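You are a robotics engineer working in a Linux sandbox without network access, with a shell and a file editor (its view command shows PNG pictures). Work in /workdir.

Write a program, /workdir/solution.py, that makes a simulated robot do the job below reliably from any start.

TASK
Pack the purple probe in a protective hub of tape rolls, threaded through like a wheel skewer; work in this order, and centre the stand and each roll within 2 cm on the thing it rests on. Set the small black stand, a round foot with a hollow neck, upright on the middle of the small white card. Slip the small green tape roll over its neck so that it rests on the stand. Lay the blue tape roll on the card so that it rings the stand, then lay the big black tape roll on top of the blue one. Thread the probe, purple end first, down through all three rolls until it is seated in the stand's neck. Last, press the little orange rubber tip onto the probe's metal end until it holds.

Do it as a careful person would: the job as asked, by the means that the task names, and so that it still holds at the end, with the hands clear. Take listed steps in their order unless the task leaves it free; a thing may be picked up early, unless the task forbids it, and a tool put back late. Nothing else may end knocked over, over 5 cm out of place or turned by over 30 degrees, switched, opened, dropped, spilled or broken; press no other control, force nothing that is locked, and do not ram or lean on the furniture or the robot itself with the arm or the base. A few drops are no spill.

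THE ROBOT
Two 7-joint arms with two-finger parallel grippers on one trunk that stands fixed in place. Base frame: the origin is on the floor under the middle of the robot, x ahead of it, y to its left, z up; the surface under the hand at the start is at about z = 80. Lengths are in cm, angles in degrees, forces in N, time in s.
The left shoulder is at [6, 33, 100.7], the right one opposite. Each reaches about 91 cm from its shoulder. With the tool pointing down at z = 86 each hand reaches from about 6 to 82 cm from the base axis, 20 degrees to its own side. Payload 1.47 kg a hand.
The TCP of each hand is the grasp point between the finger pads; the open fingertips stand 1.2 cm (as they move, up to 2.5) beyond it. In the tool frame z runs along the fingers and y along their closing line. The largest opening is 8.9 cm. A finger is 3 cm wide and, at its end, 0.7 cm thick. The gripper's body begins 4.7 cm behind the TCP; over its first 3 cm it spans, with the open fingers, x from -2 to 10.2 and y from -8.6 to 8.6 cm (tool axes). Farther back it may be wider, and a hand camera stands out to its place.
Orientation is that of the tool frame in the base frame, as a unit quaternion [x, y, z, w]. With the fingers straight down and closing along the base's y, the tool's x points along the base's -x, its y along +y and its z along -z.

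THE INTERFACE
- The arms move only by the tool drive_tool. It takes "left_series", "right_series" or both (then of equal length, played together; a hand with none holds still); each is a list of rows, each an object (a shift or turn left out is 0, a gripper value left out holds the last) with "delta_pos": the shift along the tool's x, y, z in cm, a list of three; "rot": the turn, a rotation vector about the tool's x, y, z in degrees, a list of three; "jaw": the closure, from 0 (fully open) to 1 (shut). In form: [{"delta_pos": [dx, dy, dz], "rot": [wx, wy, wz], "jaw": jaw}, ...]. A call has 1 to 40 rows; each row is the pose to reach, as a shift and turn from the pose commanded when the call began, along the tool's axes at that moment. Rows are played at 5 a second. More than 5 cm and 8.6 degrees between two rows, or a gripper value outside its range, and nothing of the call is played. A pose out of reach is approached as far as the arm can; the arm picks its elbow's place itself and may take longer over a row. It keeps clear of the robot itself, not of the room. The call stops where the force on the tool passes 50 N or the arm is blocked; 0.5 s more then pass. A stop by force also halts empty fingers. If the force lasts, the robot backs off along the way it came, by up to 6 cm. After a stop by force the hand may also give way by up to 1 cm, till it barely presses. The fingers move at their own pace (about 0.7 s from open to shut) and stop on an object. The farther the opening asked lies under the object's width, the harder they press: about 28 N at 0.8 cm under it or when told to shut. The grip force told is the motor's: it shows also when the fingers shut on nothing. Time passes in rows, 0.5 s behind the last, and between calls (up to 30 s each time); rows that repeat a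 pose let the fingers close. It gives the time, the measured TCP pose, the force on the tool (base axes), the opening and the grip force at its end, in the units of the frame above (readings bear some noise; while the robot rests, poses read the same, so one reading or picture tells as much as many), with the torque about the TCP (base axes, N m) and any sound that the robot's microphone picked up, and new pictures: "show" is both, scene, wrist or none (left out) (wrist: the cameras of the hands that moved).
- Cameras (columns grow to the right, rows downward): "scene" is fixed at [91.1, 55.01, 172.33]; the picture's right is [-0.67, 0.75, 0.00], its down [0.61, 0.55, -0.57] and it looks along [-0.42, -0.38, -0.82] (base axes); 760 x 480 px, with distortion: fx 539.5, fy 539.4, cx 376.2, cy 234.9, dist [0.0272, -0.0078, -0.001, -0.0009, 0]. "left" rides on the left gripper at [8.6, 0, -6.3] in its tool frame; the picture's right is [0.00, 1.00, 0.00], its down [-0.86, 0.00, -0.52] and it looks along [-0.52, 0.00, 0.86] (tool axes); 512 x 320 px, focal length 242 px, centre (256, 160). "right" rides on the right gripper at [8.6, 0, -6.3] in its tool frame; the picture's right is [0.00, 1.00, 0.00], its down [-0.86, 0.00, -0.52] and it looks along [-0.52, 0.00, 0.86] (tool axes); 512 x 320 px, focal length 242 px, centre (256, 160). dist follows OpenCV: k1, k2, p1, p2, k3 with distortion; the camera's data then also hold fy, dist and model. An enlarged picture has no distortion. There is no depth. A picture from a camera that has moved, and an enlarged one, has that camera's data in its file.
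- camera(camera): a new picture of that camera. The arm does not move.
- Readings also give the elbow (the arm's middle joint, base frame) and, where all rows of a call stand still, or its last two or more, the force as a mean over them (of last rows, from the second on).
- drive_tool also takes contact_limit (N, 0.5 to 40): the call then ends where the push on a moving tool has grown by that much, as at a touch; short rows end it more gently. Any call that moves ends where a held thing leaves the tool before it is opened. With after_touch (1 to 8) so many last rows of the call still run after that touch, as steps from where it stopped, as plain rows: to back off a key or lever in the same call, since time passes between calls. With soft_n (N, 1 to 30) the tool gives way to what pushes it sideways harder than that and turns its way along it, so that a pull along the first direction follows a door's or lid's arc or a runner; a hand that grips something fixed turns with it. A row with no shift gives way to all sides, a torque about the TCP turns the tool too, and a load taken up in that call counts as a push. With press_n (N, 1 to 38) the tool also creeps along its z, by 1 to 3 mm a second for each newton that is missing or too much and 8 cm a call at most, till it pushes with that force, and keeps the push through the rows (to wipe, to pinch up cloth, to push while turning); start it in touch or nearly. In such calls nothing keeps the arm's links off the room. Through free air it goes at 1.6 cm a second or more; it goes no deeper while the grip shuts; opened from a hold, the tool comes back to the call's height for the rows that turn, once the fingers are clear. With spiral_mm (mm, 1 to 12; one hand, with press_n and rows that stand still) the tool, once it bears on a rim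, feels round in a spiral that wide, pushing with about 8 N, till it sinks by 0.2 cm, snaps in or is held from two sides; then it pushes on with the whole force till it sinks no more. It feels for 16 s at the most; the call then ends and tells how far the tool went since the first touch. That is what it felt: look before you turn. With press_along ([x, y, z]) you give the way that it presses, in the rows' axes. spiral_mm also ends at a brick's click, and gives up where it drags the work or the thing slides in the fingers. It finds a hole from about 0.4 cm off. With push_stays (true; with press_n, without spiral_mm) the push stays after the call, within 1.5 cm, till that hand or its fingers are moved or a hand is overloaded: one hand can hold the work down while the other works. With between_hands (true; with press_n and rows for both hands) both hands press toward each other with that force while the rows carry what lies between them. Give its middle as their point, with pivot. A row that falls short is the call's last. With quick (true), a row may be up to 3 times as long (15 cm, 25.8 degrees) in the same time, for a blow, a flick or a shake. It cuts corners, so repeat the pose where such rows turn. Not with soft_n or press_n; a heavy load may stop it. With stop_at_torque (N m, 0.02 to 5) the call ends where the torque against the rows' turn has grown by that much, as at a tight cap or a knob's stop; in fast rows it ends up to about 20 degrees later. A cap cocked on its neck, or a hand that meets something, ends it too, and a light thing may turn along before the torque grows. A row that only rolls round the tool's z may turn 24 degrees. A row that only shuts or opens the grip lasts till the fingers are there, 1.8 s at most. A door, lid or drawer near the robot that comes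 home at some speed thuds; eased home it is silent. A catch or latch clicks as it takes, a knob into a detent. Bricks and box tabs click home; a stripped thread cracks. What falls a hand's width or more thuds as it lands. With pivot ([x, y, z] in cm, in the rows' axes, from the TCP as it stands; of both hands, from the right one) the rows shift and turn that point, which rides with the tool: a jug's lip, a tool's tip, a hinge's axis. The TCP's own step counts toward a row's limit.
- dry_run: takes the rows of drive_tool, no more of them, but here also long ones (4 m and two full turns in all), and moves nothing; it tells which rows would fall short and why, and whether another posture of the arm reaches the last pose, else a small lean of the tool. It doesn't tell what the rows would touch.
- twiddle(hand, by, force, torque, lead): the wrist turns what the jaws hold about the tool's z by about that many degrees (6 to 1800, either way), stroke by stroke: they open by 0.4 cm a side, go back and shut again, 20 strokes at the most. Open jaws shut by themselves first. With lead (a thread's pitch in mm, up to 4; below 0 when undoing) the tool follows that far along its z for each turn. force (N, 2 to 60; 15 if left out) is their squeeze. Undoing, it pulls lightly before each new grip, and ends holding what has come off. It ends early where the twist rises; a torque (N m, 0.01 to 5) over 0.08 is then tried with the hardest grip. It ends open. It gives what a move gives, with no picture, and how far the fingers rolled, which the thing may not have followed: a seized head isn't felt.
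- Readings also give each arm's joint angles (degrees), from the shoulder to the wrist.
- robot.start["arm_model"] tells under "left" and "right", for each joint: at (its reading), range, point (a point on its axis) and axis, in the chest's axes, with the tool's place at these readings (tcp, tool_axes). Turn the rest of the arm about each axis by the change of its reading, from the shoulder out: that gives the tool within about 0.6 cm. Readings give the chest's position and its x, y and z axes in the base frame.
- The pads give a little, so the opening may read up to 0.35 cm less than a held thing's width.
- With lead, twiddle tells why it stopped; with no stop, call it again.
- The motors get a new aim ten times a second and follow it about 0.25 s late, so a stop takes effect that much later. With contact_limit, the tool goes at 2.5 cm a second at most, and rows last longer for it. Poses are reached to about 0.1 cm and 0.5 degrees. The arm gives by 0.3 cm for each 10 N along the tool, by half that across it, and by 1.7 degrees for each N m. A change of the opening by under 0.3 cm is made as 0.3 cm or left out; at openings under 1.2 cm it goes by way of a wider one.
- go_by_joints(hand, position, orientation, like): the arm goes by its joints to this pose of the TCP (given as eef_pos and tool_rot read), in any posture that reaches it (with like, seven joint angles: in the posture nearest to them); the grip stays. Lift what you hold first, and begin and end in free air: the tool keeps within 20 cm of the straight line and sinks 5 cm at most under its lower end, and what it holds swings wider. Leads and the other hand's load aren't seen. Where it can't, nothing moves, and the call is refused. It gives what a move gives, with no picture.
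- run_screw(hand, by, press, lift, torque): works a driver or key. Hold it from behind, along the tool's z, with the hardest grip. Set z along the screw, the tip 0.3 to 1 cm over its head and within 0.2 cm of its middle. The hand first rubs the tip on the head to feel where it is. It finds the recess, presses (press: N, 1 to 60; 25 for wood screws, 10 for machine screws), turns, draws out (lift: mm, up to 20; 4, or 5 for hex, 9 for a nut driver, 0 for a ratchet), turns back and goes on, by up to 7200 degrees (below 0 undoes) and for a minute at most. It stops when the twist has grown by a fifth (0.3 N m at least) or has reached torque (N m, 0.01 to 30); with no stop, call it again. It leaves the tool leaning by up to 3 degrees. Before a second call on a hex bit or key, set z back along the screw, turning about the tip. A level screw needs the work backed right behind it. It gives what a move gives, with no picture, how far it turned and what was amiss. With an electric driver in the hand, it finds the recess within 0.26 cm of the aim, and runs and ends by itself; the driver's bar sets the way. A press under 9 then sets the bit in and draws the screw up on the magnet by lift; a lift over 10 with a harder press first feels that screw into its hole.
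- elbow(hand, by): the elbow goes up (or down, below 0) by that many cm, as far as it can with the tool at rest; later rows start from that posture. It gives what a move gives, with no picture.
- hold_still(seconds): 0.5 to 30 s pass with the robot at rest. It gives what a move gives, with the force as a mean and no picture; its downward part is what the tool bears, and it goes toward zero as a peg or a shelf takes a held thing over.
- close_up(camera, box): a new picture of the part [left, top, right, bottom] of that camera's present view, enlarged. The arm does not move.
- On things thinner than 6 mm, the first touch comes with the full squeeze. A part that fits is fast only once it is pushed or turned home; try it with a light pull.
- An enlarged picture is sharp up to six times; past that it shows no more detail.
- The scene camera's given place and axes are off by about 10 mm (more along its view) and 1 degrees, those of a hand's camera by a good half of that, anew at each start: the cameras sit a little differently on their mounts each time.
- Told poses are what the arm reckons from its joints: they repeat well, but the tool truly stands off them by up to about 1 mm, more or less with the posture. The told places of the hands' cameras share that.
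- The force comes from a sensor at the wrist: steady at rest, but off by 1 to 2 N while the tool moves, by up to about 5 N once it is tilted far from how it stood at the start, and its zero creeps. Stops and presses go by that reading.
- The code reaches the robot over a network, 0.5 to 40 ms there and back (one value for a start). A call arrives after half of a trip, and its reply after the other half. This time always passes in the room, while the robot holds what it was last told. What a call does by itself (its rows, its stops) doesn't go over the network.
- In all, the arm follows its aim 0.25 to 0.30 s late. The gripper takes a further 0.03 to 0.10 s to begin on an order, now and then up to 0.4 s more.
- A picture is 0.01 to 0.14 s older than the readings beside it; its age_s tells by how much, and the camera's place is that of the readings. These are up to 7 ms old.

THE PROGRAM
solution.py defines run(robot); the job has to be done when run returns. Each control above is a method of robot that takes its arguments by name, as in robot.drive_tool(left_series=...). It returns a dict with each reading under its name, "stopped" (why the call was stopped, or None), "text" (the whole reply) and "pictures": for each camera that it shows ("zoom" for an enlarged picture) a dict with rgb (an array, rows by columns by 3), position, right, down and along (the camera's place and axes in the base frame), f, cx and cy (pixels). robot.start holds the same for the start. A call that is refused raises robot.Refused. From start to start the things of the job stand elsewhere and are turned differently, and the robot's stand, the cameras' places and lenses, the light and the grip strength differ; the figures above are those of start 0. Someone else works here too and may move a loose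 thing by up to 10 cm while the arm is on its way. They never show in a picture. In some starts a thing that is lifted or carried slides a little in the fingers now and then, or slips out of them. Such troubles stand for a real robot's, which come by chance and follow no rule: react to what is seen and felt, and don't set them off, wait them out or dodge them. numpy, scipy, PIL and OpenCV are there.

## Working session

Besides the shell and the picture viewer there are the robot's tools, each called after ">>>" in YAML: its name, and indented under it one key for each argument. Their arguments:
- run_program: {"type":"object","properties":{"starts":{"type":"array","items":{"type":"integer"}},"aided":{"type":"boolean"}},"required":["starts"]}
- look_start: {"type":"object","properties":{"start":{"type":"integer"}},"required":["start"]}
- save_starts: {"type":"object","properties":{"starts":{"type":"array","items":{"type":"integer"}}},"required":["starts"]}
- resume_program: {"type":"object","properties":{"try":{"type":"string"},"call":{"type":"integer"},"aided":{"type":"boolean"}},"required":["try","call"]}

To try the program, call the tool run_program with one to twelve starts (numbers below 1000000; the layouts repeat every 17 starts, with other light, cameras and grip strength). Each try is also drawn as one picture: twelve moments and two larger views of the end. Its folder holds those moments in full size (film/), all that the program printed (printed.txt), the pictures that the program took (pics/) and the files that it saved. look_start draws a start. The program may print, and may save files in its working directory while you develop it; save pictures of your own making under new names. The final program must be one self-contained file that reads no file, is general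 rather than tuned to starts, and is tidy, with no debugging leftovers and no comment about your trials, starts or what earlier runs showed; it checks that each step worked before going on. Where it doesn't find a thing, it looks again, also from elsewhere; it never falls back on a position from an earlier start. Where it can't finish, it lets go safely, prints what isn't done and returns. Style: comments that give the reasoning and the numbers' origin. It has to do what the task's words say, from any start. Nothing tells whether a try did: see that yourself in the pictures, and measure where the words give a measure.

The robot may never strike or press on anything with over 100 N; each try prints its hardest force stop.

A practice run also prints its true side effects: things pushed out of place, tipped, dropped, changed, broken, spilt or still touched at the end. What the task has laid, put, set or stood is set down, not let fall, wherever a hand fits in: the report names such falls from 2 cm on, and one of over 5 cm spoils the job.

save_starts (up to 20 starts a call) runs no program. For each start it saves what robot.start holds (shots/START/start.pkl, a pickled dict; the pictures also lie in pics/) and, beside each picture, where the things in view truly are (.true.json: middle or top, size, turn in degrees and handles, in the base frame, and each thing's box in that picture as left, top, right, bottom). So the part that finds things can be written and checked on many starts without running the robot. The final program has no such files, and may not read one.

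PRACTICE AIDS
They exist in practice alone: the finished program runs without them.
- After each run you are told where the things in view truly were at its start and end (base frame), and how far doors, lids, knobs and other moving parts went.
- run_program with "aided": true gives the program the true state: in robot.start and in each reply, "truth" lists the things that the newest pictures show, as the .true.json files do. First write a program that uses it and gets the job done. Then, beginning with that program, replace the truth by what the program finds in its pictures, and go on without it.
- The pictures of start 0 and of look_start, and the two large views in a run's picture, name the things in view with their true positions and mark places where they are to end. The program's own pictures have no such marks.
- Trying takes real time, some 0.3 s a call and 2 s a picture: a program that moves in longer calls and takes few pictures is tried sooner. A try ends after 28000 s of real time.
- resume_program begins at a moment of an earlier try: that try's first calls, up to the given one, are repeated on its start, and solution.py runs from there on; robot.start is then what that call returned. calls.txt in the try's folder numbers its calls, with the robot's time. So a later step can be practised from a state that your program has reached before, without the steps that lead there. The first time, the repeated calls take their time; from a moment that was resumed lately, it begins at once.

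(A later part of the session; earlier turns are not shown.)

```bash
cd /workdir; cat dev/src/g_job.py
```

```text
# ---------------------------------------------------------------------------- handling


def holding(in_hand, base, yaw):
    """The tool pose that stands a thing, which sits so in the hand, upright on that point."""
    R = attitude(yaw) @ swing(in_hand.axis, -UP)
    return Pose(base - R @ in_hand.p, R)


class Handler(Cell):
    """Taking things, watching them in the fingers, and letting them go."""

    def __init__(self, robot):
        super().__init__(robot)
        self.bad_grasps = []  # the arm and the tool pose of each grasp that has failed

    def grasps(self, thing, grip, opening):
        """Tool poses in which the thing can be held, with what each costs beyond reach and room.

        It is held in the middle of the pads, or as far toward their lowest corner as it takes to
        keep the fingers 0.15 cm over the bench, or over whatever else the thing lies on.
        """
        pose, reach = thing.pose, finger_reach(grip.width)
        spot, lowest = pose.along(grip.height), pose.to_world(thing.points)[:, 2].min()
        floor = 0.15 + (lowest if lowest > self.table + 0.5 else self.table)
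        for yaw, tilt, side in product(np.arange(0, 360, 7.5), grip.tilts, {grip.offset, -grip.offset}):
            R = swing(UP, pose.axis) @ attitude(heading(pose.axis) + yaw, tilt)
            if angle(R[:, 2], -UP) < 70:
                corner = np.array([np.clip(-15 * R[2, 0], -1.5, 1.5), 0, 1.15])
                headroom = spot[2] - R[2, 1] * side - abs(R[2, 1]) * (opening / 2 + 0.7) - floor
                inset = max(1 + headroom / (R @ corner)[2], 0)
                if inset < 0.82:
                    tool = Pose(spot - R @ ([0, side, reach - 1.15] + inset * corner), R)
                    yield tool, abs(tilt - grip.tilts[0]) / 60 + 4 * inset ** 2

    def failures(self, arm, tool):
        """How often this arm has failed with a grasp like this one."""
        return sum(other is arm and norm(tool.p - bad.p) < 1.5 and norm(rotvec(tool.R.T @ bad.R)) < 25
                   for other, bad in self.bad_grasps)

    def cheapest(self, options, skip=()):
        """The best of (arm, tool poses, skin, cost, result) by reach, room and turn of the hand.
        A load is best kept low, and a change of posture on the way would take it high up."""
        rated = []
        for arm, poses, skin, cost, result in options:
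            cost += norm(rotvec(arm.pose.R.T @ poses[0].R)) / 400
            room = min(self.room(pose.to_world(skin), skip) for pose in poses)
            if room > 0.15 and cost < np.inf and poses[0].to_world(skin)[:, 2].min() > self.table - 0.05:
                rated.append((cost + 3 * max(1 - room / 2.5, 0) ** 2, arm, poses, result))
        best = np.inf, None
        for cost, arm, poses, result in sorted(rated, key=lambda option: option[0]):
            if cost < best[0]:
                cost += max(arm.strain(arm.posture(pose)) for pose in poses)
                cost += 3 if arm.load and cost < best[0] and not arm.gets_to(poses[-1]) else 0
                best = min(best, (cost, result), key=lambda option: option[0])
        if best[1] is None:
            raise NoRoom("there is no room for the hand")
        return best[1]

    def plan_grasp(self, thing, goal):
        """Choose the arm and the grasp; given a goal, the arm has to stand the thing there too."""
        options, at_goal = [], {}
        for rank, grip in enumerate(grip for grip in thing.grips if goal is None or not grip.makeshift):
            for opening, penalty in ((grip.opening, 0), (grip.width + 1.0, 1)):
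                skin = hand_skin(opening)
                for arm, (tool, cost) in product(self.arms, self.grasps(thing, grip, opening)):
                    in_hand = tool.inverse @ thing.pose
                    kind = arm, grip, round(in_hand.axis[0], 2), round(in_hand.p[1], 1)
                    if kind not in at_goal:
                        at_goal[kind] = 0 if goal is None else min(
                            arm.strain(arm.posture(holding(in_hand, goal, yaw))) for yaw in range(0, 360, 45))
                    cost += 2.5 * rank + penalty + at_goal[kind] + norm(tool.p - arm.model_points[0]) / 40
                    cost += (0, 1, 3, np.inf)[min(self.failures(arm, tool), 3)] + 2 * arm.given_up.count(thing)
                    poses = [tool, tool + -3 * tool.axis, tool + -9 * tool.axis]
                    options.append((arm, poses, skin, cost, (arm, tool, grip, opening)))
        return self.cheapest(options, skip=[thing])

    def pick(self, thing, goal=None):
        """Take the thing and lift it off; gives the arm that holds it."""
        for _ in range(4):
            if not thing.pose:
                self.search(thing)
            arm, tool, grip, opening = self.plan_grasp(thing, goal)
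            tool = self.close_in(arm, thing, tool, opening)
            if tool and self.grab(arm, thing, grip, tool):
                return arm
            self.back_off(arm)
        thing.lose()
        raise Setback(f"the {thing.name} could not be taken")

    def close_in(self, arm, thing, tool, opening):
        """Measure the thing from afar and again with the fingers just over it, since someone may
        move it meanwhile. Gives the grasp, mended by what was seen, or None if it no longer suits."""
        planned = thing.pose
        clearance = (planned.to_world(thing.points) @ -tool.axis).max() + tool.along(2.5) @ tool.axis
        if not self.visit(arm, tool + -(8 + thing.radius / 2) * tool.axis):
            self.bad_grasps.append((arm, tool))
            return None
        arm.jaw(opening)
        for back in (min(clearance + 0.8, 5), None):
            if not self.look(arm, thing):
                thing.lose()
                return None
            if norm(thing.middle() - thing.middle(planned)) > 1.5 or angle(thing.pose.axis, planned.axis) > 12:
                return None
            mended = Pose(thing.pose.p, swing(planned.axis, thing.pose.axis) @ planned.R) @ planned.inverse @ tool
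            if back:
                arm.line(mended + -back * tool.axis, contact_limit=5)
        return mended

    def grab(self, arm, thing, grip, tool):
        """The last of the way by feel, shut, and check by the opening that the thing is held."""
        opening = arm.width
        blocked = arm.feel(tool, 5) and norm(arm.pose.p - tool.p) > 0.4
        if not blocked:
            arm.jaw(0)
        if blocked or abs(arm.width - grip.width) > 0.4:
            arm.jaw(opening)
            self.bad_grasps.append((arm, tool))
            thing.lose()
            return False
        # Shutting has drawn the part between the pads to their middle, and square to them.
        seen = arm.pose.inverse @ thing.pose
        spot, axis = seen.along(grip.height), unit(seen.axis * [1, 0, 1])
        spot[1] = np.sign(spot[1]) * grip.offset
        arm.load, arm.grip = thing, grip
        arm.in_hand = Pose(spot - grip.height * axis, swing(seen.axis, axis) @ seen.R)
        arm.line(arm.pose + UP, step=0.5)
        return True

    def back_off(self, arm, distance=9.0):
        """Draw the empty fingers straight back till the camera overlooks what they left."""
        here = arm.pose
        arm.line(here + -min(distance, max(self.table + 24 - here.p[2], 0) / -here.axis[2]) * here.axis)

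    def look_in_hand(self, arm):
        """Measure how the load sits now, and tell whether it could be made out. It can only slide
        along the pads and turn between them; the 0.2 cm across them are the camera's own error."""
        thing, tool, expected = arm.load, arm.pose, arm.carried
        view = arm.snap(expected.to_world(thing.points))
        if thing is self.tip:  # the pads squash its sides, so only its two ends are true to shape
            view.blockers = [(Solid(boxes=finger_boxes(arm.width - 0.5)), tool)]
        slack = [0.4, 0.2, 0.4, 1.5, 5, 1.5]
        pose, share = fit(thing, expected, [view], slack, axes=tool.R)
        if share < 0.7:
            pads = Pose(tool.along(1.5), tool.R)
            for drop, turn in product((0, 0.8, 1.6, -1.2), (0, -10, 10, -22, 22)):
                slid = Pose(pads.p - drop * UP, pads.R @ rot([0, turn, 0])) @ pads.inverse @ expected
                found = fit(thing, slid, [view], slack, axes=tool.R)
                pose, share = found if found[1] > share + 0.1 else (pose, share)
        if share > 0.45:
            arm.in_hand = tool.inverse @ pose
        return share > 0.45

    def release(self, arm):
        """Open a little, so as to push nothing beside the fingers, and draw back."""
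        thing, arm.load = arm.load, None
        thing.pose = arm.carried
        arm.jaw(arm.width + (0.7 if arm.grip.offset else 1.6))
        self.back_off(arm)

    def put_down(self, arm):
        """Set the load on a free spot nearby that both arms reach. The probe is laid down, and so is
        the tip if the hand holds it crosswise."""
        thing, skin, here = arm.load, self.skin(arm), arm.load.middle(arm.carried)
        axis = arm.in_hand.axis
        rest = swing(axis, -UP if thing.rings or angle(axis, -UP) < 40 else axis * [1, 1, 0])
        size, hub = max(thing.radius, thing.height / 2), self.card.pose or self.card.last_pose
        spots = [spot for spot in self.knob + FREE_SPOTS
                 if self.room(spot[None] + UP) > size + 4 and norm(spot - hub.p) > size + 13]

        def cost(spot):
            stretch = max(norm((spot - each.model_points[0])[:2]) for each in self.arms)
            crowding = 14 - self.room(spot[None] + UP)  # a leaning hand takes up about 12 cm
            brink = self.knob[0] - BENCH_FRONT + 12 - spot[0]  # what falls may roll about that far
            return norm(spot - here) / 20 + np.maximum([stretch - 60, crowding, brink], 0).sum() / 4

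        options = []
        for spot, yaw in product(sorted(spots, key=cost)[:12], range(0, 360, 30)):
            R = attitude(yaw) @ rest
            tool = Pose(spot - R @ thing.middle(arm.in_hand), R)
            tool += (self.table - tool.to_world(skin)[:, 2].min()) * UP
            options.append((arm, [tool, tool + 6 * UP], skin, cost(spot), tool))
        tool = self.cheapest(options)
        self.travel(arm, tool + 3.5 * UP)
        arm.feel(tool + -1.5 * UP, TOUCH)
        self.release(arm)
        thing.lose()

    def set_aside(self, thing, spare=()):
        """Move the thing to a free spot. If no hand gets at it, its tallest neighbour goes first."""
        try:
            arm = self.pick(thing)
        except NoRoom:
            neighbours = [other for other in (self.green, self.blue, self.black, self.probe)
                          if other.pose and other not in (thing, *spare)
                          and norm((other.middle() - thing.middle())[:2]) < 14]
            if not neighbours:
                thing.lose()
                raise Setback(f"no hand gets at the {thing.name}") from None
            neighbour = max(neighbours, key=lambda other: other.top()[2])
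            self.set_aside(neighbour, (thing, *spare))
            self.search(neighbour)
            thing.lose()
            return self.set_aside(thing, (neighbour, *spare))
        # The probe may droop when it is held by an end, so it first goes well over the hub.
        if thing is self.probe and arm.pose.p[2] > self.table + 6:
            arm.line(arm.pose + 9 * UP)
        self.put_down(arm)


# ---------------------------------------------------------------------------- the job

WELL = 0.8  # height of the floor of the stand's neck
SPIGOT = 1.0  # how far the probe's end goes into the rubber tip
ROUNDS = 24  # six steps, and three more attempts for each


class Step:
    """A thing to be put on its support's axis, with its base `seat` over the support's base.

    It comes in `lift` higher, may be let go `gap` over its seat, and is in place within `off_centre`
    and `tilt`.
    """

    def __init__(self, words, thing, support, seat, lift, gap, off_centre, tilt):
        self.words, self.thing, self.support = words, thing, support
        self.seat, self.lift, self.gap, self.off_centre, self.tilt = seat, lift, gap, off_centre, tilt

    def base(self, lift=0.0):
        """The support's top is the part that is seen best, and the one that has to be met."""
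        return np.r_[self.support.top()[:2], self.support.pose.p[2] + self.seat + lift]

    def done(self):
        if not (self.thing.pose and self.support.pose):
            return False
        miss = self.thing.pose.p - self.base()
        return norm(miss[:2]) < self.off_centre and abs(miss[2]) < 0.5 and angle(self.thing.pose.axis, UP) < self.tilt


class Job(Handler):
    """The steps of the job, and the loop that takes up the first one that isn't done."""

    def __init__(self, robot):
        super().__init__(robot)
        card, stand, green, blue, black, probe, tip = self.things
        self.steps = [
            # The stand is black like the fingers, so a slide in them shows only as an early touch.
            Step("set the stand on the card", stand, card, 0.1, 3.0, 1.3, 1.2, 4),
            # Its core meets the foot's cone 1.3 cm up. It comes in 1 cm over the neck.
            Step("slip the green roll over its neck", green, stand, 1.3, 5.2, 0.6, 0.9, 8),
            # No finger fits between the two rolls: the inner one lands on the green roll while the
            # blue one still has 1.5 cm to go. Lying flat, it is at most 1.1 cm off centre.
            Step("lay the blue roll round the stand", blue, stand, 0.0, 6.5, 1.9, 1.4, 4),
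            Step("lay the black roll on the blue one", black, blue, blue.height, 4.0, 0.4, 1.2, 4),
            # It comes in 1 cm over the black roll, and may lean 5 degrees in the neck.
            Step("seat the probe in the neck", probe, stand, WELL, 7.5, 0.7, 0.9, 8),
            Step("press the rubber tip onto the probe", tip, probe, probe.height - SPIGOT, 3.2, 0, 0.9, 15),
        ]

    # -- placing

    def plan_yaw(self, arm, step):
        """The hand's yaw for the step, if possible with reach to spare for drawing back afterward.
        Its fingers may come as near to the hub as the step needs."""
        skin, options = hand_skin(arm.width + 1), []
        for yaw in range(0, 360, 15):
            seated, lifted = (holding(arm.in_hand, step.base(up), yaw) for up in (0, step.lift + 1))
            cost = min(arm.strain(arm.posture(seated + -9 * seated.axis)), 2)
            options.append((arm, [seated, lifted], skin, cost, [yaw]))
        return self.cheapest(options, skip=self.things[:self.things.index(step.thing)])[0]

    def inspect_support(self, arm, support, hover):
        """Stop near the hover pose, where the load is over the bench but doesn't hide the support, and
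        measure that. Tells whether it was found, from there or from higher up."""
        skin, most_strain = self.skin(arm), arm.strain(arm.posture(hover)) + 1
        level = rot([0, 0, yaw_and_lean(hover.R)[0]])
        shifts = product((0, 3, 6, -3, -6), (0, 3, -3, 6, -6, 9, -9), (0, 3, 6))
        rated = []
        for pose in (hover + level @ shift for shift in sorted(shifts, key=norm)):
            camera = arm.camera(pose)
            places = trace(camera, support.pose.to_world(support.outlines[0].points), 24)[0]
            share = camera.shows(places, support, support.pose).mean()
            if (self.room(pose.to_world(skin)) > 0.7 and arm.strain(arm.posture(pose)) < most_strain
                    and self.on_bench(arm.load.middle(pose @ arm.in_hand), inset=5)):
                rated.append((share, pose))
                if share > 0.9:
                    break
        self.travel(arm, max(rated, key=lambda option: option[0])[1] if rated else hover)
        if self.look(arm, support):
            return True
        self.travel(arm, hover + 10 * UP)
        return self.look(arm, support)

    def hover(self, arm, step, yaw):
        """Bring the load upright over its seat, however it sits in the fingers by now."""
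        base = step.base(step.lift)
        for _ in range(4):
            self.travel(arm, holding(arm.in_hand, base, yaw))
            if arm.load is not self.stand and not self.look_in_hand(arm):
                raise Setback(f"the {arm.load.name} is not to be made out in the fingers")
            if norm(arm.carried.p - base) < 0.8 and angle(arm.carried.axis, UP) < 4:
                return
        raise Setback(f"the {arm.load.name} keeps shifting in the fingers")

    def set_down(self, arm, step):
        """Lower the load onto its seat by feel; let go only if it touches down where it should.

        The tightest fit leaves 0.2 cm. After two goes at the measured place, six more go round it.
        """
        earlier = self.steps[:self.steps.index(step)]
        for shift in [0 * X] * 2 + fan((90, 6)):
            planned, yaw = step.support.pose, self.plan_yaw(arm, step)
            found = self.inspect_support(arm, step.support, holding(arm.in_hand, step.base(step.lift), yaw))
            if not (found and all(other.done() for other in earlier)):
                # The whole hub is in doubt then; a card that lies under it can't be looked for.
                for thing in [other.thing for other in earlier] or [self.card]:
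                    thing.lose()
                raise Setback(f"the {step.support.name} is not where it was")
            if norm(step.support.pose.p - planned.p) > 1.5:
                continue
            self.hover(arm, step, yaw)
            over = holding(arm.in_hand, step.base(step.lift) + 0.3 * shift, yaw)
            arm.line(over)
            if arm.feel(over + -(step.lift + 1.2) * UP, TOUCH) and arm.carried.p[2] < step.base(step.gap)[2]:
                self.release(arm)
                step.thing.pose = Pose([*step.thing.pose.p[:2], step.base()[2]])
                return
            arm.line(over)
        raise Setback(f"the {step.thing.name} does not go down onto the {step.support.name}")

    def nudge(self, step):
        """Push a roll that has caught on the stand's foot to the middle, with the fingers' edge."""
        thing, skin = step.thing, hand_skin(0)
        miss = (thing.middle() - step.base()) * [1, 1, 0]
        fingertips = step.base(0.5 + finger_reach(0)) + (thing.radius + 1.5) * unit(miss)
        options = []
        for arm, turn in product(self.arms, (0, 180)):
            end = Pose(fingertips, attitude(heading(miss) + turn))
            start = end + miss + unit(miss)
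            options.append((arm, [start, start + 8 * UP, end], skin, 0, (arm, start, end)))
        arm, start, end = self.cheapest(options, skip=[thing])
        self.travel(arm, start + 8 * UP)
        arm.jaw(0)
        if not arm.feel(start, TOUCH):
            arm.feel(end, 5)
        arm.line(start)
        self.back_off(arm)
        arm.jaw(OPEN)
        thing.lose()

    # -- pressing the tip on

    def sight_probe(self, arm, seed, aside, up):
        """Measure the upright probe, which may be off that pose by so much aside and so much up or
        down. Gives None if it can't be made out."""
        probe = self.probe
        view = arm.snap(seed.to_world(probe.points[probe.points[:, 2] > BARREL - 2]))
        pose, share = max((fit(probe, seed, [view], [aside, aside, up, 0.3, 0.3, 0.1], reach) for reach in (0.6, 1.2)),
                          key=lambda found: found[1])
        return pose if share > SEEN else None

    def start_tip(self, arm, step):
        """Line the held tip up over the probe's end, and push it on.

        Its mouth takes the end from 0.1 cm off, under 8 to 13 N. Both are measured from one place,
        so that the camera's errors cancel, but a picture is unsure of the tip's distance by as much.
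        A landing on the rim settles that. After four goes at the measured place, six go round it.
        The pads hold the rubber against two thirds of their squeeze, so the push stays under that.
        """
        probe, yaw = self.probe, self.plan_yaw(arm, step)
        end = self.table + self.card.height + WELL + probe.height
        self.hover(arm, step, yaw)
        for shift in [0 * X] * 4 + fan((90, 6)):
            seen = self.sight_probe(arm, Pose([*probe.pose.p[:2], end - probe.height]), 0.7, 0.02)
            if not seen:
                probe.lose()
                raise Setback("the probe's end is not to be made out")
            probe.pose = seen
            arm.line_up(arm.pose + (probe.top() + 0.5 * UP + 0.12 * shift - arm.carried.p))
            touched = arm.push(SPIGOT + 1, min(14, 0.57 * float(arm.reading("grip_force"))))
            self.look_in_hand(arm)
            sunk, sight = end - arm.carried.p[2], arm.carried.p - arm.camera(arm.pose).pose.p
            if touched and sunk > SPIGOT / 2:
                return
            if touched:
                arm.in_hand = arm.pose.inverse @ (arm.carried + sight * sunk / sight[2])
            arm.line(arm.pose + (end + 0.5 - arm.carried.p[2]) * UP)
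            # The stubby tip's tilt is seen only to some 3 degrees, so less is not acted on.
            if angle(arm.carried.axis, UP) > 5:
                self.hover(arm, step, yaw)
        raise Setback("the rubber tip does not go onto the probe")

    def tip_holds(self, arm):
        """Try the tip with a light pull: if it holds, the probe comes up with it. The second measure
        starts halfway between the two outcomes, so that it leans to neither."""
        pressed, seated = arm.pose, self.sight_probe(arm, self.probe.pose, 0.3, 0.3)
        if not seated:
            return False
        for _ in range(4):  # part of a lift may go to the last of the push
            if arm.pose.p[2] < pressed.p[2] + 0.35:
                arm.line(pressed + 0.5 * UP, step=0.25)
        halfway = seated + (arm.pose.p - pressed.p) * [1, 1, 0.5]
        lifted = self.sight_probe(arm, halfway, 0.1, 0.5)
        arm.feel(pressed + -0.3 * UP, TOUCH)
        return bool(lifted) and lifted.p[2] > max(halfway.p[2], seated.p[2] + 0.17)

    def press_on(self, arm, step):
        """Push the tip home, harder each time till it holds. A tip that was taken from the probe's end
        goes straight back down, since the probe may hang on it."""
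        if norm(self.tip.pose.p - step.base()) < 1.5:
            arm.feel(arm.pose + -2.5 * UP, TOUCH)
        else:
            self.start_tip(arm, step)
        for force in (16, 20, 25):
            arm.push(SPIGOT / 2, force)
            if self.tip_holds(arm):
                self.release(arm)
                self.tip.pose = Pose(step.base())
                return
        self.release(arm)
        self.tip.lose()
        raise Stuck("the rubber tip sits on the probe but was not seen to hold")

    # -- the whole

    def next_step(self):
        """The first step that isn't done. What was lost is looked for, from the outside of the hub
        inward, since the outer parts hide the inner ones."""
        for thing in self.things[::-1]:
            if not thing.pose:
                self.search(thing)
        return next((step for step in self.steps if not step.done()), None)

    def crowds(self, thing):
        """Whether the big rolls would land on the thing, or leave no room to take it properly.
        They come to lie up to 0.4 cm off the stand's axis."""
        site = self.stand.pose.p
        hub = Solid(tubes=[(0, self.blue.height + self.black.height, 0, self.black.radius + 0.4)])
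        gap = hub.distance(thing.pose.to_world(thing.skin) - site).min()
        self.fixtures.append((hub, Pose(site)))
        try:
            return gap < 0 or (gap < 10 and not self.plan_grasp(thing, site + 10 * UP))
        except NoRoom:
            return True
        finally:
            self.fixtures.pop()

    def do(self, step):
        """Take the thing to its seat, and look at it there. What would be in the way goes first."""
        later = self.steps[self.steps.index(step) + 1:]
        in_the_way = [other.thing for other in later[:-1] if other.done()]
        if not in_the_way and step.thing in (self.blue, self.black):
            in_the_way = [other.thing for other in later if self.crowds(other.thing)]
        if in_the_way:
            return self.set_aside(max(in_the_way, key=lambda thing: thing.top()[2]))
        try:
            arm = self.pick(step.thing, step.base(step.lift + 1))
        except NoRoom:
            if step.thing is self.blue and norm((self.blue.middle() - step.base())[:2]) < 1.5:
                return self.nudge(step)
            return self.set_aside(step.thing)
        (self.press_on if step.thing is self.tip else self.set_down)(arm, step)
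        if not self.confirm(arm, step.thing, step.thing.pose):
            step.thing.lose()

    def work(self):
        self.survey()
        for _ in range(ROUNDS):
            try:
                for arm in self.arms:
                    if arm.load:
                        arm.given_up.append(arm.load)
                        self.put_down(arm)
                step = self.next_step()
                if step is None:
                    return
                self.do(step)
                print(f"{step.words}: {'done' if step.done() else 'not yet'}")
            except (Setback, self.robot.Refused) as setback:
                print(f"{setback}; trying again")
        raise Stuck("too many attempts came to nothing")

    def let_go(self):
        """Set down whatever is still held, if need be straight under the hand, and take the hands away."""
        for arm in self.arms:
            with suppress(Setback, self.robot.Refused):
                if arm.load:
                    self.put_down(arm)
            with suppress(Setback, self.robot.Refused):
                if arm.load:
                    arm.feel(arm.pose + (self.table - arm.pose.p[2]) * UP, TOUCH)
                    self.release(arm)
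            with suppress(Setback, self.robot.Refused):
                self.park(arm)


def run(robot):
    job = Job(robot)
    try:
        job.work()
    except (Stuck, Setback, robot.Refused) as reason:
        print(f"Stopped: {reason}.")
    finally:
        job.let_go()
        undone = [step.words for step in job.steps if not step.done()]
        print(f"Not done: {'; '.join(undone)}." if undone else "All steps are done.")
```

```bash
cd /workdir; cat dev/src/e_arm.py dev/src/f_cell.py
```

```text
# ---------------------------------------------------------------------------- the arms

OPEN = 8.9  # the largest opening
TOUCH = 3.0  # a push that is felt for sure: the reading is off by 1 to 2 N while the tool moves
GIVE = 0.08  # about how far the arm falls short of its aim for each newton that it pushes down with


class Setback(Exception):
    """An attempt came to nothing; a fresh look may put it right."""


class NoRoom(Setback):
    """No hand gets at a place."""


def finger_reach(width):
    """How far the fingertips stand beyond the TCP; the linkage draws them back as it opens."""
    return np.interp(width, [1.8, 2.7, 4.4, 6.2, 7.6, OPEN], [2.5, 2.47, 2.37, 2.05, 1.7, 1.22])


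def finger_boxes(width):
    """Pad, rib, link and knuckle of both fingers, in the tool frame."""
    y, z = width / 2, finger_reach(width)
    parts = [(y + 0.7, z - 0.8, z), (y + 1.3, z - 4.3, z - 0.8), (y + 3, z - 6.3, z - 3.8),
             (min(y + 5.3, 8.8), -10, z - 6.3)]
    return [[(-1.5, min(side * y, side * back), z0), (1.5, max(side * y, side * back), z1)]
            for back, z0, z1 in parts for side in (1, -1)]


# Palm, motor housing, cable box and camera, in the tool frame.
BODY_BOXES = [[(-2.4, -5.3, -8), (2.4, 5.3, -4.7)], [(-4, -5.3, -24), (4, 5.3, -8)],
              [(-5.8, -1.5, -12.8), (-3.3, 1.5, -8.2)], [(2, -2.5, -10), (11.2, 2.5, -5)]]


def hand_skin(width):
    """Points about 1.5 cm apart on the surface of the hand."""
    skin = []
    for low, high in np.array(finger_boxes(width) + BODY_BOXES):
        lines = [np.linspace(a, b, int((b - a) // 1.8) + 2) for a, b in zip(low, high)]
        grid = np.stack(np.meshgrid(*lines), -1).reshape(-1, 3)
        skin.append(grid[np.any((grid == low) | (grid == high), axis=1)])
    return np.vstack(skin)


def between(start, goal, step, long_way=False):
    """Poses along a straight line, at most `step` and 7 degrees apart (a row allows 5 and 8.6)."""
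    (yaw, lean), (goal_yaw, goal_lean) = yaw_and_lean(start.R), yaw_and_lean(goal.R)
    turn = wrap(goal_yaw - yaw)
    turn -= 360 * np.sign(turn) * long_way
    count = int(max(norm(goal.p - start.p) / step, np.hypot(turn, norm(goal_lean - lean)) / 7)) + 1
    return [Pose(start.p + t * (goal.p - start.p), attitude(yaw + t * turn) @ rot(lean + t * (goal_lean - lean)))
            for t in np.arange(1, count + 1) / count]


class Arm:
    """One arm with its gripper and its camera."""

    def __init__(self, job, name):
        self.job, self.name, self.side = job, name, 1 if name == "left" else -1
        start = job.robot.start
        model, chest = start["arm_model"][name], np.array(start["chest position"])
        self.model_angles, self.limits = np.array(model["at"]), np.array(model["range"])
        self.model_points, self.model_axes = np.array(model["point"]) + chest, unit(np.array(model["axis"]))
        self.model_tool = Pose(model["tcp"] + chest, Rotation.from_matrix(np.transpose(model["tool_axes"])).as_matrix())
        self.lens = start["pictures"][name]
        self.gains = white_balance(self.lens["rgb"])
        self.camera_seat = self.pose.inverse @ told_pose(self.lens)
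        self.mount = Pose()
        self.load = None  # the thing in the fingers
        self.grip = None  # how it was taken
        self.in_hand = None  # its pose in the tool frame
        self.given_up = []  # each load that it had to put down again

    def reading(self, name):
        return np.array(self.job.reply[f"{self.name}_{name}"], float)

    @property
    def pose(self):
        return Pose(self.reading("eef_pos"), Rotation.from_quat(self.reading("tool_rot")).as_matrix())

    @property
    def carried(self):
        return self.pose @ self.in_hand

    @property
    def width(self):
        return float(self.reading("width"))

    # -- kinematics

    def forward(self, joints):
        """The tool's pose at these joint angles, and its motion per radian of each joint."""
        carried, points, axes = Pose(), [], []
        for point, axis, change in zip(self.model_points, self.model_axes, joints - self.model_angles):
            points.append(carried.to_world(point))
            axes.append(carried.R @ axis)
            turn = rot(axis * change)
            carried = carried @ Pose(point - turn @ point, turn)
        tool = carried @ self.model_tool
        return tool, np.c_[np.cross(axes, tool.p - np.array(points)), 20 * np.array(axes)].T

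    def solve(self, pose, joints, free=range(7)):
        """The joint angles that reach the pose by the least change from these, or None.

        With all joints free this is how the arm itself follows rows.
        """
        joints, free = np.array(joints, float), list(free)
        for _ in range(25):
            tool, slopes = self.forward(joints)
            miss = np.r_[pose.p - tool.p, 20 * cv2.Rodrigues(pose.R @ tool.R.T)[0].ravel()]
            if norm(miss) < 0.15:
                return joints
            slopes = slopes[:, free]
            change = np.degrees(np.linalg.solve(slopes.T @ slopes + np.eye(len(free)), slopes.T @ miss))
            joints[free] += change * min(1, 25 / np.abs(change).max())
        return None

    def posture(self, pose):
        """The joint angles that reach the pose with the elbow up (third joint at 0), or None."""
        bearing = heading(pose.along(-25) - self.model_points[0])
        roll = self.side * (yaw_and_lean(pose.R)[0] - bearing) - 180
        joints = self.solve(pose, [-self.side * bearing, 0, 0, 100, 0, 80, roll], free=[0, 1, 3, 4, 5, 6])
        return None if joints is None else wrap(joints)

    def strain(self, joints):
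        """0 for an easy posture. It grows as the arm swings across the trunk, as the elbow straightens
        or folds tight, as the wrist straightens, and toward the ends of the joints' ranges."""
        if joints is None or np.any(np.abs(joints - self.limits.mean(1)) > np.diff(self.limits)[:, 0] / 2 - 3):
            return np.inf
        excess = [(joints[0] - 65) / 12, (55 - joints[3]) / 15, (joints[3] - 145) / 20, (abs(joints[4]) - 100) / 40,
                  (35 - joints[5]) / 25, (joints[5] - 150) / 15, (abs(joints[6]) - 125) / 25]
        return float(np.sum(np.maximum(excess, 0) ** 2))

    def follow(self, path):
        """The joint angles in which these rows would end, or None if the arm can't keep to them.
        Within 12 degrees of straight, the wrist might flip over to its other, cramped side."""
        joints = self.reading("joint angles")
        least_bend = 12 if joints[5] > 12 else -np.inf
        for pose in path:
            joints = self.solve(pose, joints)
            if self.strain(joints) == np.inf or joints[5] < least_bend:
                return None
        return joints

    def gets_to(self, goal):
        """Whether rows alone would take the hand there, turning it one way round or the other."""
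        return any(self.follow(between(self.pose, goal, 2.5, long_way)) is not None for long_way in (False, True))

    # -- moving

    def drive(self, path, **options):
        """Play these poses as rows. Tells whether that went through without a stop.

        The arm takes 0.7 s to come to rest and a picture may be 0.14 s old, while a call waits only
        0.5 s; so the last row is held for two more.
        """
        path = path + path[-1:] * 2
        for first in range(0, len(path), 40):
            base = self.pose.inverse
            rows = [{"delta_pos": (base @ pose).p.tolist(), "rot": rotvec((base @ pose).R).tolist()}
                    for pose in path[first:first + 40]]
            self.job.reply = self.job.robot.drive_tool(**{f"{self.name}_series": rows}, **options)
            self.check_load()
            if self.job.reply["stopped"]:
                return False
        return True

    def line(self, goal, step=1.5, **options):
        return self.drive(between(self.pose, goal, step), **options)

    def feel(self, goal, force):
        """Creep toward the goal till something pushes back that hard. Tells whether it did."""
        return not self.line(goal, step=0.25, contact_limit=force)

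    def push(self, depth, force):
        """Push the load down by up to that depth with up to that force. Tells whether it met something.
        A stop by force takes the push off again; if the load slides in the fingers first, that is done here."""
        idle = self.reading("force")[2]
        stopped = not self.line(self.pose + -(depth + GIVE * force) * UP, step=0.15, contact_limit=force)
        met = stopped or self.reading("force")[2] - idle > force / 2
        for _ in range(4):
            left_over = self.reading("force")[2] - idle
            if left_over > TOUCH:
                self.line(self.pose + GIVE * left_over * UP, step=0.25)
        return met

    def line_up(self, goal):
        """A move lands only to 0.1 cm but is read to 0.01, so mend one that lands wide."""
        self.line(goal)
        for _ in range(3):
            miss = goal.p - self.pose.p
            if norm(miss[:2]) > 0.06:
                self.line(self.pose + 0.6 * miss)

    def by_joints(self, goal, like=None):
        """Tells whether the robot found a way, to the posture nearest `like` or else to any."""
        with suppress(self.job.robot.Refused):
            self.job.reply = self.job.robot.go_by_joints(
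                hand=self.name, position=goal.p.tolist(), orientation=Rotation.from_matrix(goal.R).as_quat().tolist(),
                **({} if like is None else {"like": like.tolist()}))
            self.check_load()
            return True
        return False

    def swing_to(self, goal):
        """Go into the posture with the elbow up. If the robot finds no way there, the hand first
        goes up high, with the forearm level and the wrist straight, in steps that leave it no choice."""
        joints, now = self.posture(goal), self.reading("joint angles")
        if not self.by_joints(goal, joints):
            for via in np.linspace(now, [now[0], -15, 0, 110, now[4], 15, now[6]], 5)[1:]:
                pose = self.forward(via)[0]
                if pose.p[2] > self.job.table + 22:
                    self.by_joints(pose, via)
            if not (self.by_joints(goal, joints) or self.by_joints(goal)):
                raise Setback(f"the {self.name} arm finds no way")

    def jaw(self, width):
        rows = [{"jaw": float(np.clip(1 - width / OPEN, 0, 1))}] * 2
        self.job.reply = self.job.robot.drive_tool(**{f"{self.name}_series": rows})

    def check_load(self):
        """Fingers that are told to shut close up as soon as their load is gone."""
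        if self.load and self.width < 0.6 * self.grip.width:
            thing, self.load = self.load, None
            thing.lose(self.carried)
            self.jaw(self.grip.opening)
            raise Setback(f"the {thing.name} slipped out of the fingers")

    # -- seeing

    def own_blockers(self, tool):
        fingers = [(Solid(boxes=finger_boxes(self.width)), tool)]
        return fingers + ([(self.load.solid, tool @ self.in_hand)] if self.load else [])

    def camera(self, tool):
        """The hand's camera as it would be with the tool at that pose."""
        return Camera(tool @ self.camera_seat @ self.mount, self.lens, self.own_blockers(tool) + self.job.solids())

    def aimed_at(self, point, R, distance, off_axis=25.0):
        """The tool pose that puts the point that far from the camera, and that many degrees from
        the fingers' direction. The picture's middle is at 31, and the fingers begin at 39."""
        return Pose(point - R @ (self.camera_seat.p + distance * rot([0, -off_axis, 0]) @ UP), R)

    def snap(self, points=None):
        """A picture, enlarged around these points if any are given."""
        camera, robot = self.camera(self.pose), self.job.robot
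        zoom = 1
        if points is not None:
            pixels = np.clip(camera.project(points), 0, camera.size)
            low, high = pixels.min(0), pixels.max(0)
            margin = 0.7 * camera.scale(points.mean(0))
            zoom = min(6, (camera.size / (high - low + 2 * margin)).min())
        if zoom < 1.2:
            picture = robot.camera(camera=self.name)["pictures"][self.name]
        else:
            size = camera.size / zoom
            corner = np.clip((low + high - size) / 2, 0, camera.size - size)
            box = np.r_[corner, corner + size].round().astype(int).tolist()
            picture = robot.close_up(camera=self.name, box=box)["pictures"]["zoom"]
        return View(picture, self.gains, self.mount, camera.blockers)


# ---------------------------------------------------------------------------- the work cell

# How far a first guess may be off (three shifts, three turns) for a thing that rests flat on a
# known level, and for one that may lie anyhow.
RESTING = [1.5, 1.5, 0.02, 0.05, 0.05, 6]
LOOSE = [1.5, 1.5, 1.5, 12, 12, 12]
SEEN, CLEAR = 0.6, 0.75  # shares of an outline that must lie on edges; chance gives about a third
BENCH_LOW, BENCH_HIGH = np.array([28.0, -70.0]), np.array([84.0, 70.0])  # what the hands can reach
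MARGIN = 1.5  # room kept to everything on the way


class Stuck(Exception):
    """The job can't go on."""


class Cell:
    """What is known of the bench, and the looking and moving that rest on it."""

    def __init__(self, robot):
        self.robot, self.reply = robot, robot.start
        self.things = make_things()
        self.card, self.stand, self.green, self.blue, self.black, self.probe, self.tip = self.things
        self.arms = self.left, self.right = Arm(self, "left"), Arm(self, "right")
        self.table = 80.0  # as told; the first camera calibration measures it
        self.knob, self.fixtures = None, []

    # -- room

    def solids(self, skip=()):
        """The fixtures and the things at rest, each with its pose."""
        skip = [*skip, *(arm.load for arm in self.arms)]
        return self.fixtures + [(thing.solid, thing.pose) for thing in self.things if thing.pose and thing not in skip]

    def room(self, points, skip=()):
        """The least distance of these points from the fixtures and the things, even from those whose
        place is in doubt. The card lies flat."""
        skip, points = (self.card, *skip), points[points[:, 2] < max(self.table + 20, points[:, 2].min() + 3)]
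        doubtful = [(thing.solid, thing.last_pose) for thing in self.things
                    if thing.last_pose and not thing.pose and thing not in skip]
        return min([solid.distance(pose.to_local(points)).min() for solid, pose in self.solids(skip) + doubtful],
                   default=np.inf)

    def skin(self, arm):
        skin = hand_skin(arm.width)
        return np.vstack([skin, arm.in_hand.to_world(arm.load.skin)]) if arm.load else skin

    def route(self, arm, goal):
        """Rows that go up, across and down, no higher than needed; None if the arm has no such way.

        Going across, an empty hand stays over anything that may be loose on the bench, and a load
< truncated lines 313-373 >
...ise(arm)
            arm.swing_to(self.overhead(arm, goal))
            path = self.route(arm, goal)
        if path is None or not arm.drive(path) or norm(arm.pose.p - goal.p) > 1:
            raise Setback(f"the {arm.name} hand did not get where it should")

    def visit(self, arm, goal):
        """Travel with an empty hand, and tell whether it got there: the arm shuns its own trunk."""
        with suppress(Setback):
            self.travel(arm, goal)
            return True
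        return False

    # -- finding things

    def sunk(self, thing, pose):
        """How far that pose puts the thing into the bench, beyond the 0.2 cm that a measure may err.
        Edges that merge with the dark bench make a thing seem smaller, and so farther away."""
        return max(self.table - 0.2 - pose.to_world(thing.points)[:, 2].min(), 0)

    def confirm(self, arm, thing, seed, needed=SEEN):
        """Measure the thing in a close picture if it is about where the seed says."""
        views = [arm.snap(seed.to_world(thing.points))]
        pose, share = fit(thing, seed, views, RESTING)
        # Rims that lie 0.35 cm apart may be taken for each other, so a poor fit is begun anew nearby.
        for shift in fan((90, 6)) if share < 0.85 else []:
            found = fit(thing, seed + 0.4 * shift, views, RESTING)
            pose, share = found if found[1] > share + 0.03 else (pose, share)
        # It may be tilted after all; and the barrel of a lying probe fits as well the other way round.
        rivals = [(seed, LOOSE)]
        if thing is self.probe and seed.axis[2] < 0.7:
            rivals.append((pose @ Pose(BARREL * UP, rot([180, 0, 0])), RESTING))
        for rival, slack in rivals:
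            found = fit(thing, rival, views, slack)
            # The card is seen before the camera is calibrated, so it alone may seem to lie too low.
            if found[1] > share + 0.12 and (thing is self.card or not self.sunk(thing, found[0])):
                pose, share = found
        if share > SEEN:
            thing.last_place = thing.middle(pose)  # worth a look from all sides, if this one won't do
        if share > needed:
            thing.pose = pose
        return share > needed

    def guesses(self, thing, view):
        """Poses in which a wide picture may show the thing resting on the bench."""
        if thing is self.card:
            seeds = card_seeds(view, BENCH_LOW, BENCH_HIGH, self.table)
        elif thing is self.probe:
            seeds = probe_seeds(thing, view, self.table)
        elif thing is self.tip:
            seeds = [laid_flat(Pose(points.mean(0)), self.table) for points in coloured(thing, view, self.table)]
        else:
            seeds = ring_seeds(thing, view, BENCH_LOW, BENCH_HIGH, self.table)
        return [seed for seed in seeds if self.on_bench(thing.middle(seed))][:8]

    def on_bench(self, point, inset=-5):
        """Whether the point is over the open bench top, within reach, and that far behind the front
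        edge; a first guess at a thing near that edge may fall 5 cm before it."""
        under = np.r_[point[:2], self.table + 1]
        return (np.all((point[:2] > BENCH_LOW) & (point[:2] < BENCH_HIGH))
                and point[0] > self.knob[0] - BENCH_FRONT + inset
                and all(solid.distance(pose.to_local(under)) > 0 for solid, pose in self.fixtures))

    def spot(self, arm, thing, view):
        """Pick the thing out of a wide picture, and confirm it; one picture has to be a clear one."""
        found = sorted((fit(thing, seed, [view], RESTING) for seed in self.guesses(thing, view)), key=lambda f: -f[1])
        return any(self.confirm(arm, thing, pose, CLEAR) for pose, share in found[:3] if share > 0.3)

    def look(self, arm, thing):
        """Measure the thing from where the hand is: where it was, or else anywhere in view."""
        return bool(thing.pose and self.confirm(arm, thing, thing.pose)) or self.spot(arm, thing, arm.snap())

    def lookouts(self, near=None):
        """Move a hand from one high view of the bench to the next, and yield it at each."""
        places = [(62, 22), (62, -22), (46, 0), (48, 42), (48, -42)]
        if near is not None:
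            places = [np.clip(near[:2], (42, -50), (64, 50))] + sorted(places, key=lambda p: norm(p - near[:2]))
        for yaw, tilt, distance in ((180, 31, 38), (90, 15, 34), (270, 15, 34)):
            for x, y in places:
                arm = self.left if y >= 0 else self.right
                pose = arm.aimed_at(np.array([x, y, self.table]), attitude(yaw, tilt), distance, off_axis=31)
                if arm.strain(arm.posture(pose)) < 4 and self.visit(arm, pose):
                    yield arm

    def views_around(self, place):
        """Look at a place from above and from the sides that the arm gets to, yielding it each time."""
        arm = self.left if place[1] >= 0 else self.right
        facing, skin = rot([0, 0, heading(arm.model_points[0] - place)]), hand_skin(arm.width)
        for side in fan((0, 1), (30, 4)):
            poses = [arm.aimed_at(place, swing(UP, facing @ side) @ attitude(yaw, 31), 34, off_axis=31)
                     for yaw in range(0, 360, 30)]
            cost, pose = min(((arm.strain(arm.posture(pose)) + norm(rotvec(arm.pose.R.T @ pose.R)) / 200, pose)
                              for pose in poses if self.room(pose.to_world(skin)) > 3),
                             key=lambda option: option[0], default=(np.inf, None))
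            if cost < 6 and self.visit(arm, pose):
                yield arm

    def examine(self, thing, place):
        """Find how the thing lies near that place, be it tilted or on top of others."""
        views, bundles, seeds = [], [], []
        for arm in self.views_around(place):
            view = arm.snap()
            if thing.rings:
                views.append(view)
                seeds += outline_seeds(thing, view, place)[:4]
                continue
            patch = min(coloured(thing, view, place[2]), key=lambda p: norm(p.mean(0) - place), default=None)
            if patch is not None and norm(patch.mean(0) - place) < 10:
                views.append(arm.snap(patch.mean(0) + 0.7 * thing.height * np.array(fan((90, 4)))))
                bundles.append(unit(patch - view.pose.p))
        if bundles and thing is self.probe:
            middle, line = meeting_point(views, bundles, place), common_line(bundles)
            seeds = [thing.about(middle + shift * axis, axis) for axis in (line, -line) for shift in (-1, 0.5, 2)]
            seeds += probe_seeds(thing, views[0], self.table)
        elif bundles:
            middle = meeting_point(views, bundles, place)
            seeds = [thing.about(middle, axis) for axis in fan((0, 1), (45, 6), (90, 10), (135, 6))]

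        def rank(found):
            """From above, the tip looks the same upside down and sunk 0.5 cm into the bench."""
            pose, share = found
            return self.sunk(thing, pose) - share

        rough = sorted((fit(thing, seed, views, LOOSE, reach=1.2) for seed in seeds), key=rank)
        poses = [fit(thing, pose, views, LOOSE)[0] for pose, _ in rough[:4] if self.on_bench(thing.middle(pose))]
        pose, share = min(((pose, agreement(thing, pose, views)) for pose in poses), key=rank, default=(None, 0))
        if share > SEEN:
            thing.pose = self.settled(thing, pose)
        return share > SEEN

    def settled(self, thing, pose):
        """A pose that is nearly flat on the bench, standing or lying, made exactly so. A roll has
        two like faces; its top is the one that looks up, or else toward the robot."""
        middle, axis = thing.middle(pose), pose.axis
        if isinstance(thing, Roll) and axis @ (UP - 0.1 * X) < 0:
            axis = -axis
        flat, level = (UP, thing.height / 2) if axis[2] > 0.7 else (unit(axis * [1, 1, 0]), thing.radius)
        if angle(axis, flat) < 4 and abs(middle[2] - self.table - level) < 0.5:
            middle, axis = np.r_[middle[:2], self.table + level], flat
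        return thing.about(middle, axis)

    def search(self, thing):
        """Look all over the bench for a thing whose place isn't known, first where it was lost."""
        tried = []
        for arm in self.lookouts(thing.last_place):
            view = arm.snap()
            # One picture doesn't tell how the tip lies, nor whether the probe is propped up.
            if thing not in (self.probe, self.tip) and self.spot(arm, thing, view):
                return
            places = [patch.mean(0) for patch in coloured(thing, view, self.table)] if thing.hue else []
            if thing.last_place is not None and thing is not self.card:
                places = sorted(places, key=lambda place: norm(place - thing.last_place)) + [thing.last_place]
            for place in (np.r_[place[:2], self.table + 2] for place in places):
                if self.on_bench(place) and all(norm(place - other) > 4 for other in tried):
                    tried.append(place)
                    if self.examine(thing, place):
                        return
        raise Stuck(f"the {thing.name} is nowhere to be seen")

    def find_fixtures(self, arm):
        """Place the bench's fixtures by the stop knob, the only red disc 3 cm across, if it is in view."""
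        for points in patches(arm.snap(), "red", self.table + KNOB_HEIGHT, 6, 14):
            middle = points.mean(0)
            if norm(points - middle).max() < 2.4 and np.all(middle[:2] < BENCH_HIGH + 5):
                self.knob = middle - KNOB_HEIGHT * UP
                self.fixtures = [(solid, pose + self.knob) for solid, pose in FIXTURES]
                return True
        return False

    def survey(self):
        """Calibrate both cameras, and find the fixtures and every thing.

        The fixtures come first, roughly, since the plates of the sample bars are as big as the card.
        """
        if not any(map(self.find_fixtures, chain(self.arms, self.lookouts()))):
            raise Stuck("the bench's fixtures could not be placed")
        if not any(self.look(arm, self.card) for arm in self.arms):
            self.search(self.card)
        # An arm's own errors grow as it stretches, so the nearer one measures the bench's level.
        near, far = self.arms if self.card.pose.p[1] > 0 else self.arms[::-1]
        self.calibrate(near, table_slack=0.05)
        self.calibrate(far, table_slack=0.005)
        placed = False
        for arm in self.lookouts():
            placed = placed or self.find_fixtures(arm)
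            view = arm.snap()
            missing = [thing for thing in self.things if not (thing.pose or self.spot(arm, thing, view))]
            if placed and not missing:
                return

    # -- calibrating

    def card_edges(self, arm):
        """The card's edges in a picture. The camera may be 2 cm off its told place along its view,
        which makes the card seem that much higher or lower."""
        card, view, slack = self.card, arm.snap(), [1, 1, 1, 2, 2, 2]
        seeds = [card.pose] + [seed for rise in (0, 1.5, -1.5)
                               for seed in card_seeds(view, BENCH_LOW, BENCH_HIGH, self.table + rise)[::2]]
        fits = [fit(card, fit(card, seed, [view], slack, reach=1.5)[0], [view], slack) for seed in seeds]
        pose, share = max((found for found in fits if self.on_bench(found[0].p)),
                          key=lambda found: found[1], default=(None, 0))
        if share < SEEN:
            return None
        if pose.R[:, 0] @ card.pose.R[:, 0] < 0:  # half a turn looks the same, but all sightings must agree
            pose = pose @ Pose(R=rot([0, 0, 180]))
        if norm((pose.p - card.pose.p)[:2]) > 3:
            card.pose = laid_flat(pose, self.table)
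        places, planes, _, clear, _ = find_edges(card, pose, view, 0.15)
        true = (np.abs(np.sum(planes * (places - view.pose.p), axis=1)) < 0.06) & (clear > 0.9)
        return view.told, pose.to_local(places[true]), planes[true] @ view.pose.R

    def sight_card(self, arm):
        """The card's edges from seven poses, or from those of them that the arm gets to.

        Turns about the upright give the camera's place across the tool, tilts its place along the
        tool, and two heights part its direction from its place. The fingertips stay 9 cm up.
        """
        middle, sightings = self.card.pose.p, []
        away = middle - arm.model_points[0]
        # Beyond 58 cm from the shoulder the hand leans in, which gains 0.6 cm a degree.
        lean = rot(unit(np.cross(away, UP)) * np.clip((norm(away[:2]) - 58) / 0.6, 0, 28))
        for turn, tilt, height in ((-100, 0, 24), (-100, 25, 14), (-100, 0, 10), (0, 0, 10), (100, 0, 10),
                                   (100, 25, 14), (100, 0, 24)):
            R = lean @ attitude(heading(away) + 180 + arm.side * turn, tilt)
            pose = Pose(middle - R[:, 2] * height / lean[2, 2], R)
            if arm.strain(arm.posture(pose)) < 4 and self.visit(arm, pose):
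                sightings.append(self.card_edges(arm))
        return [sighting for sighting in sightings if sighting]

    def fit_mount(self, sightings, table_slack):
        """The camera's mount and the card's pose that suit the sightings best, and the mean miss."""
        def unpack(x):
            return Pose(x[:3], rot(x[3:6])), Pose(self.card.pose.p + x[6:9], rot([0, 0, x[9]]) @ self.card.pose.R)

        def misses(x):
            mount, card = unpack(x)
            return np.concatenate([np.sum(planes * (told @ mount).to_local(card.to_world(places)), axis=1)
                                   for told, places, planes in sightings])

        # The mount is off by some 0.6 cm and 0.6 degrees. A picture's 70 places share the arm's
        # error of 0.05 cm, so each weighs a quarter.
        x = least_squares(lambda x: np.r_[misses(x) / 0.2, x[:6] / 0.6, x[8] / table_slack], np.zeros(10)).x
        return *unpack(x), misses(x).std()

    def calibrate(self, arm, table_slack):
        """Find how the camera truly sits on the hand: so that it sees one card from every side.

        Misses beyond the arm's own error mean that a sighting is false, so one may be left out, or
        else that the card was moved meanwhile.
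        """
        for tolerance in (0.06, 0.1, 0.15):
            self.card.pose = laid_flat(self.card.pose, self.table)
            sightings = self.sight_card(arm)
            for count in range(len(sightings), max(len(sightings) - 2, 3), -1):
                mount, card, miss = min((self.fit_mount(kept, table_slack) for kept in combinations(sightings, count)),
                                        key=lambda found: found[2])
                if miss < tolerance:
                    arm.mount, self.card.pose, self.table = mount, card, card.p[2]
                    return
            self.card.lose()
            self.search(self.card)
        raise Stuck(f"the {arm.name} camera could not be calibrated")
```

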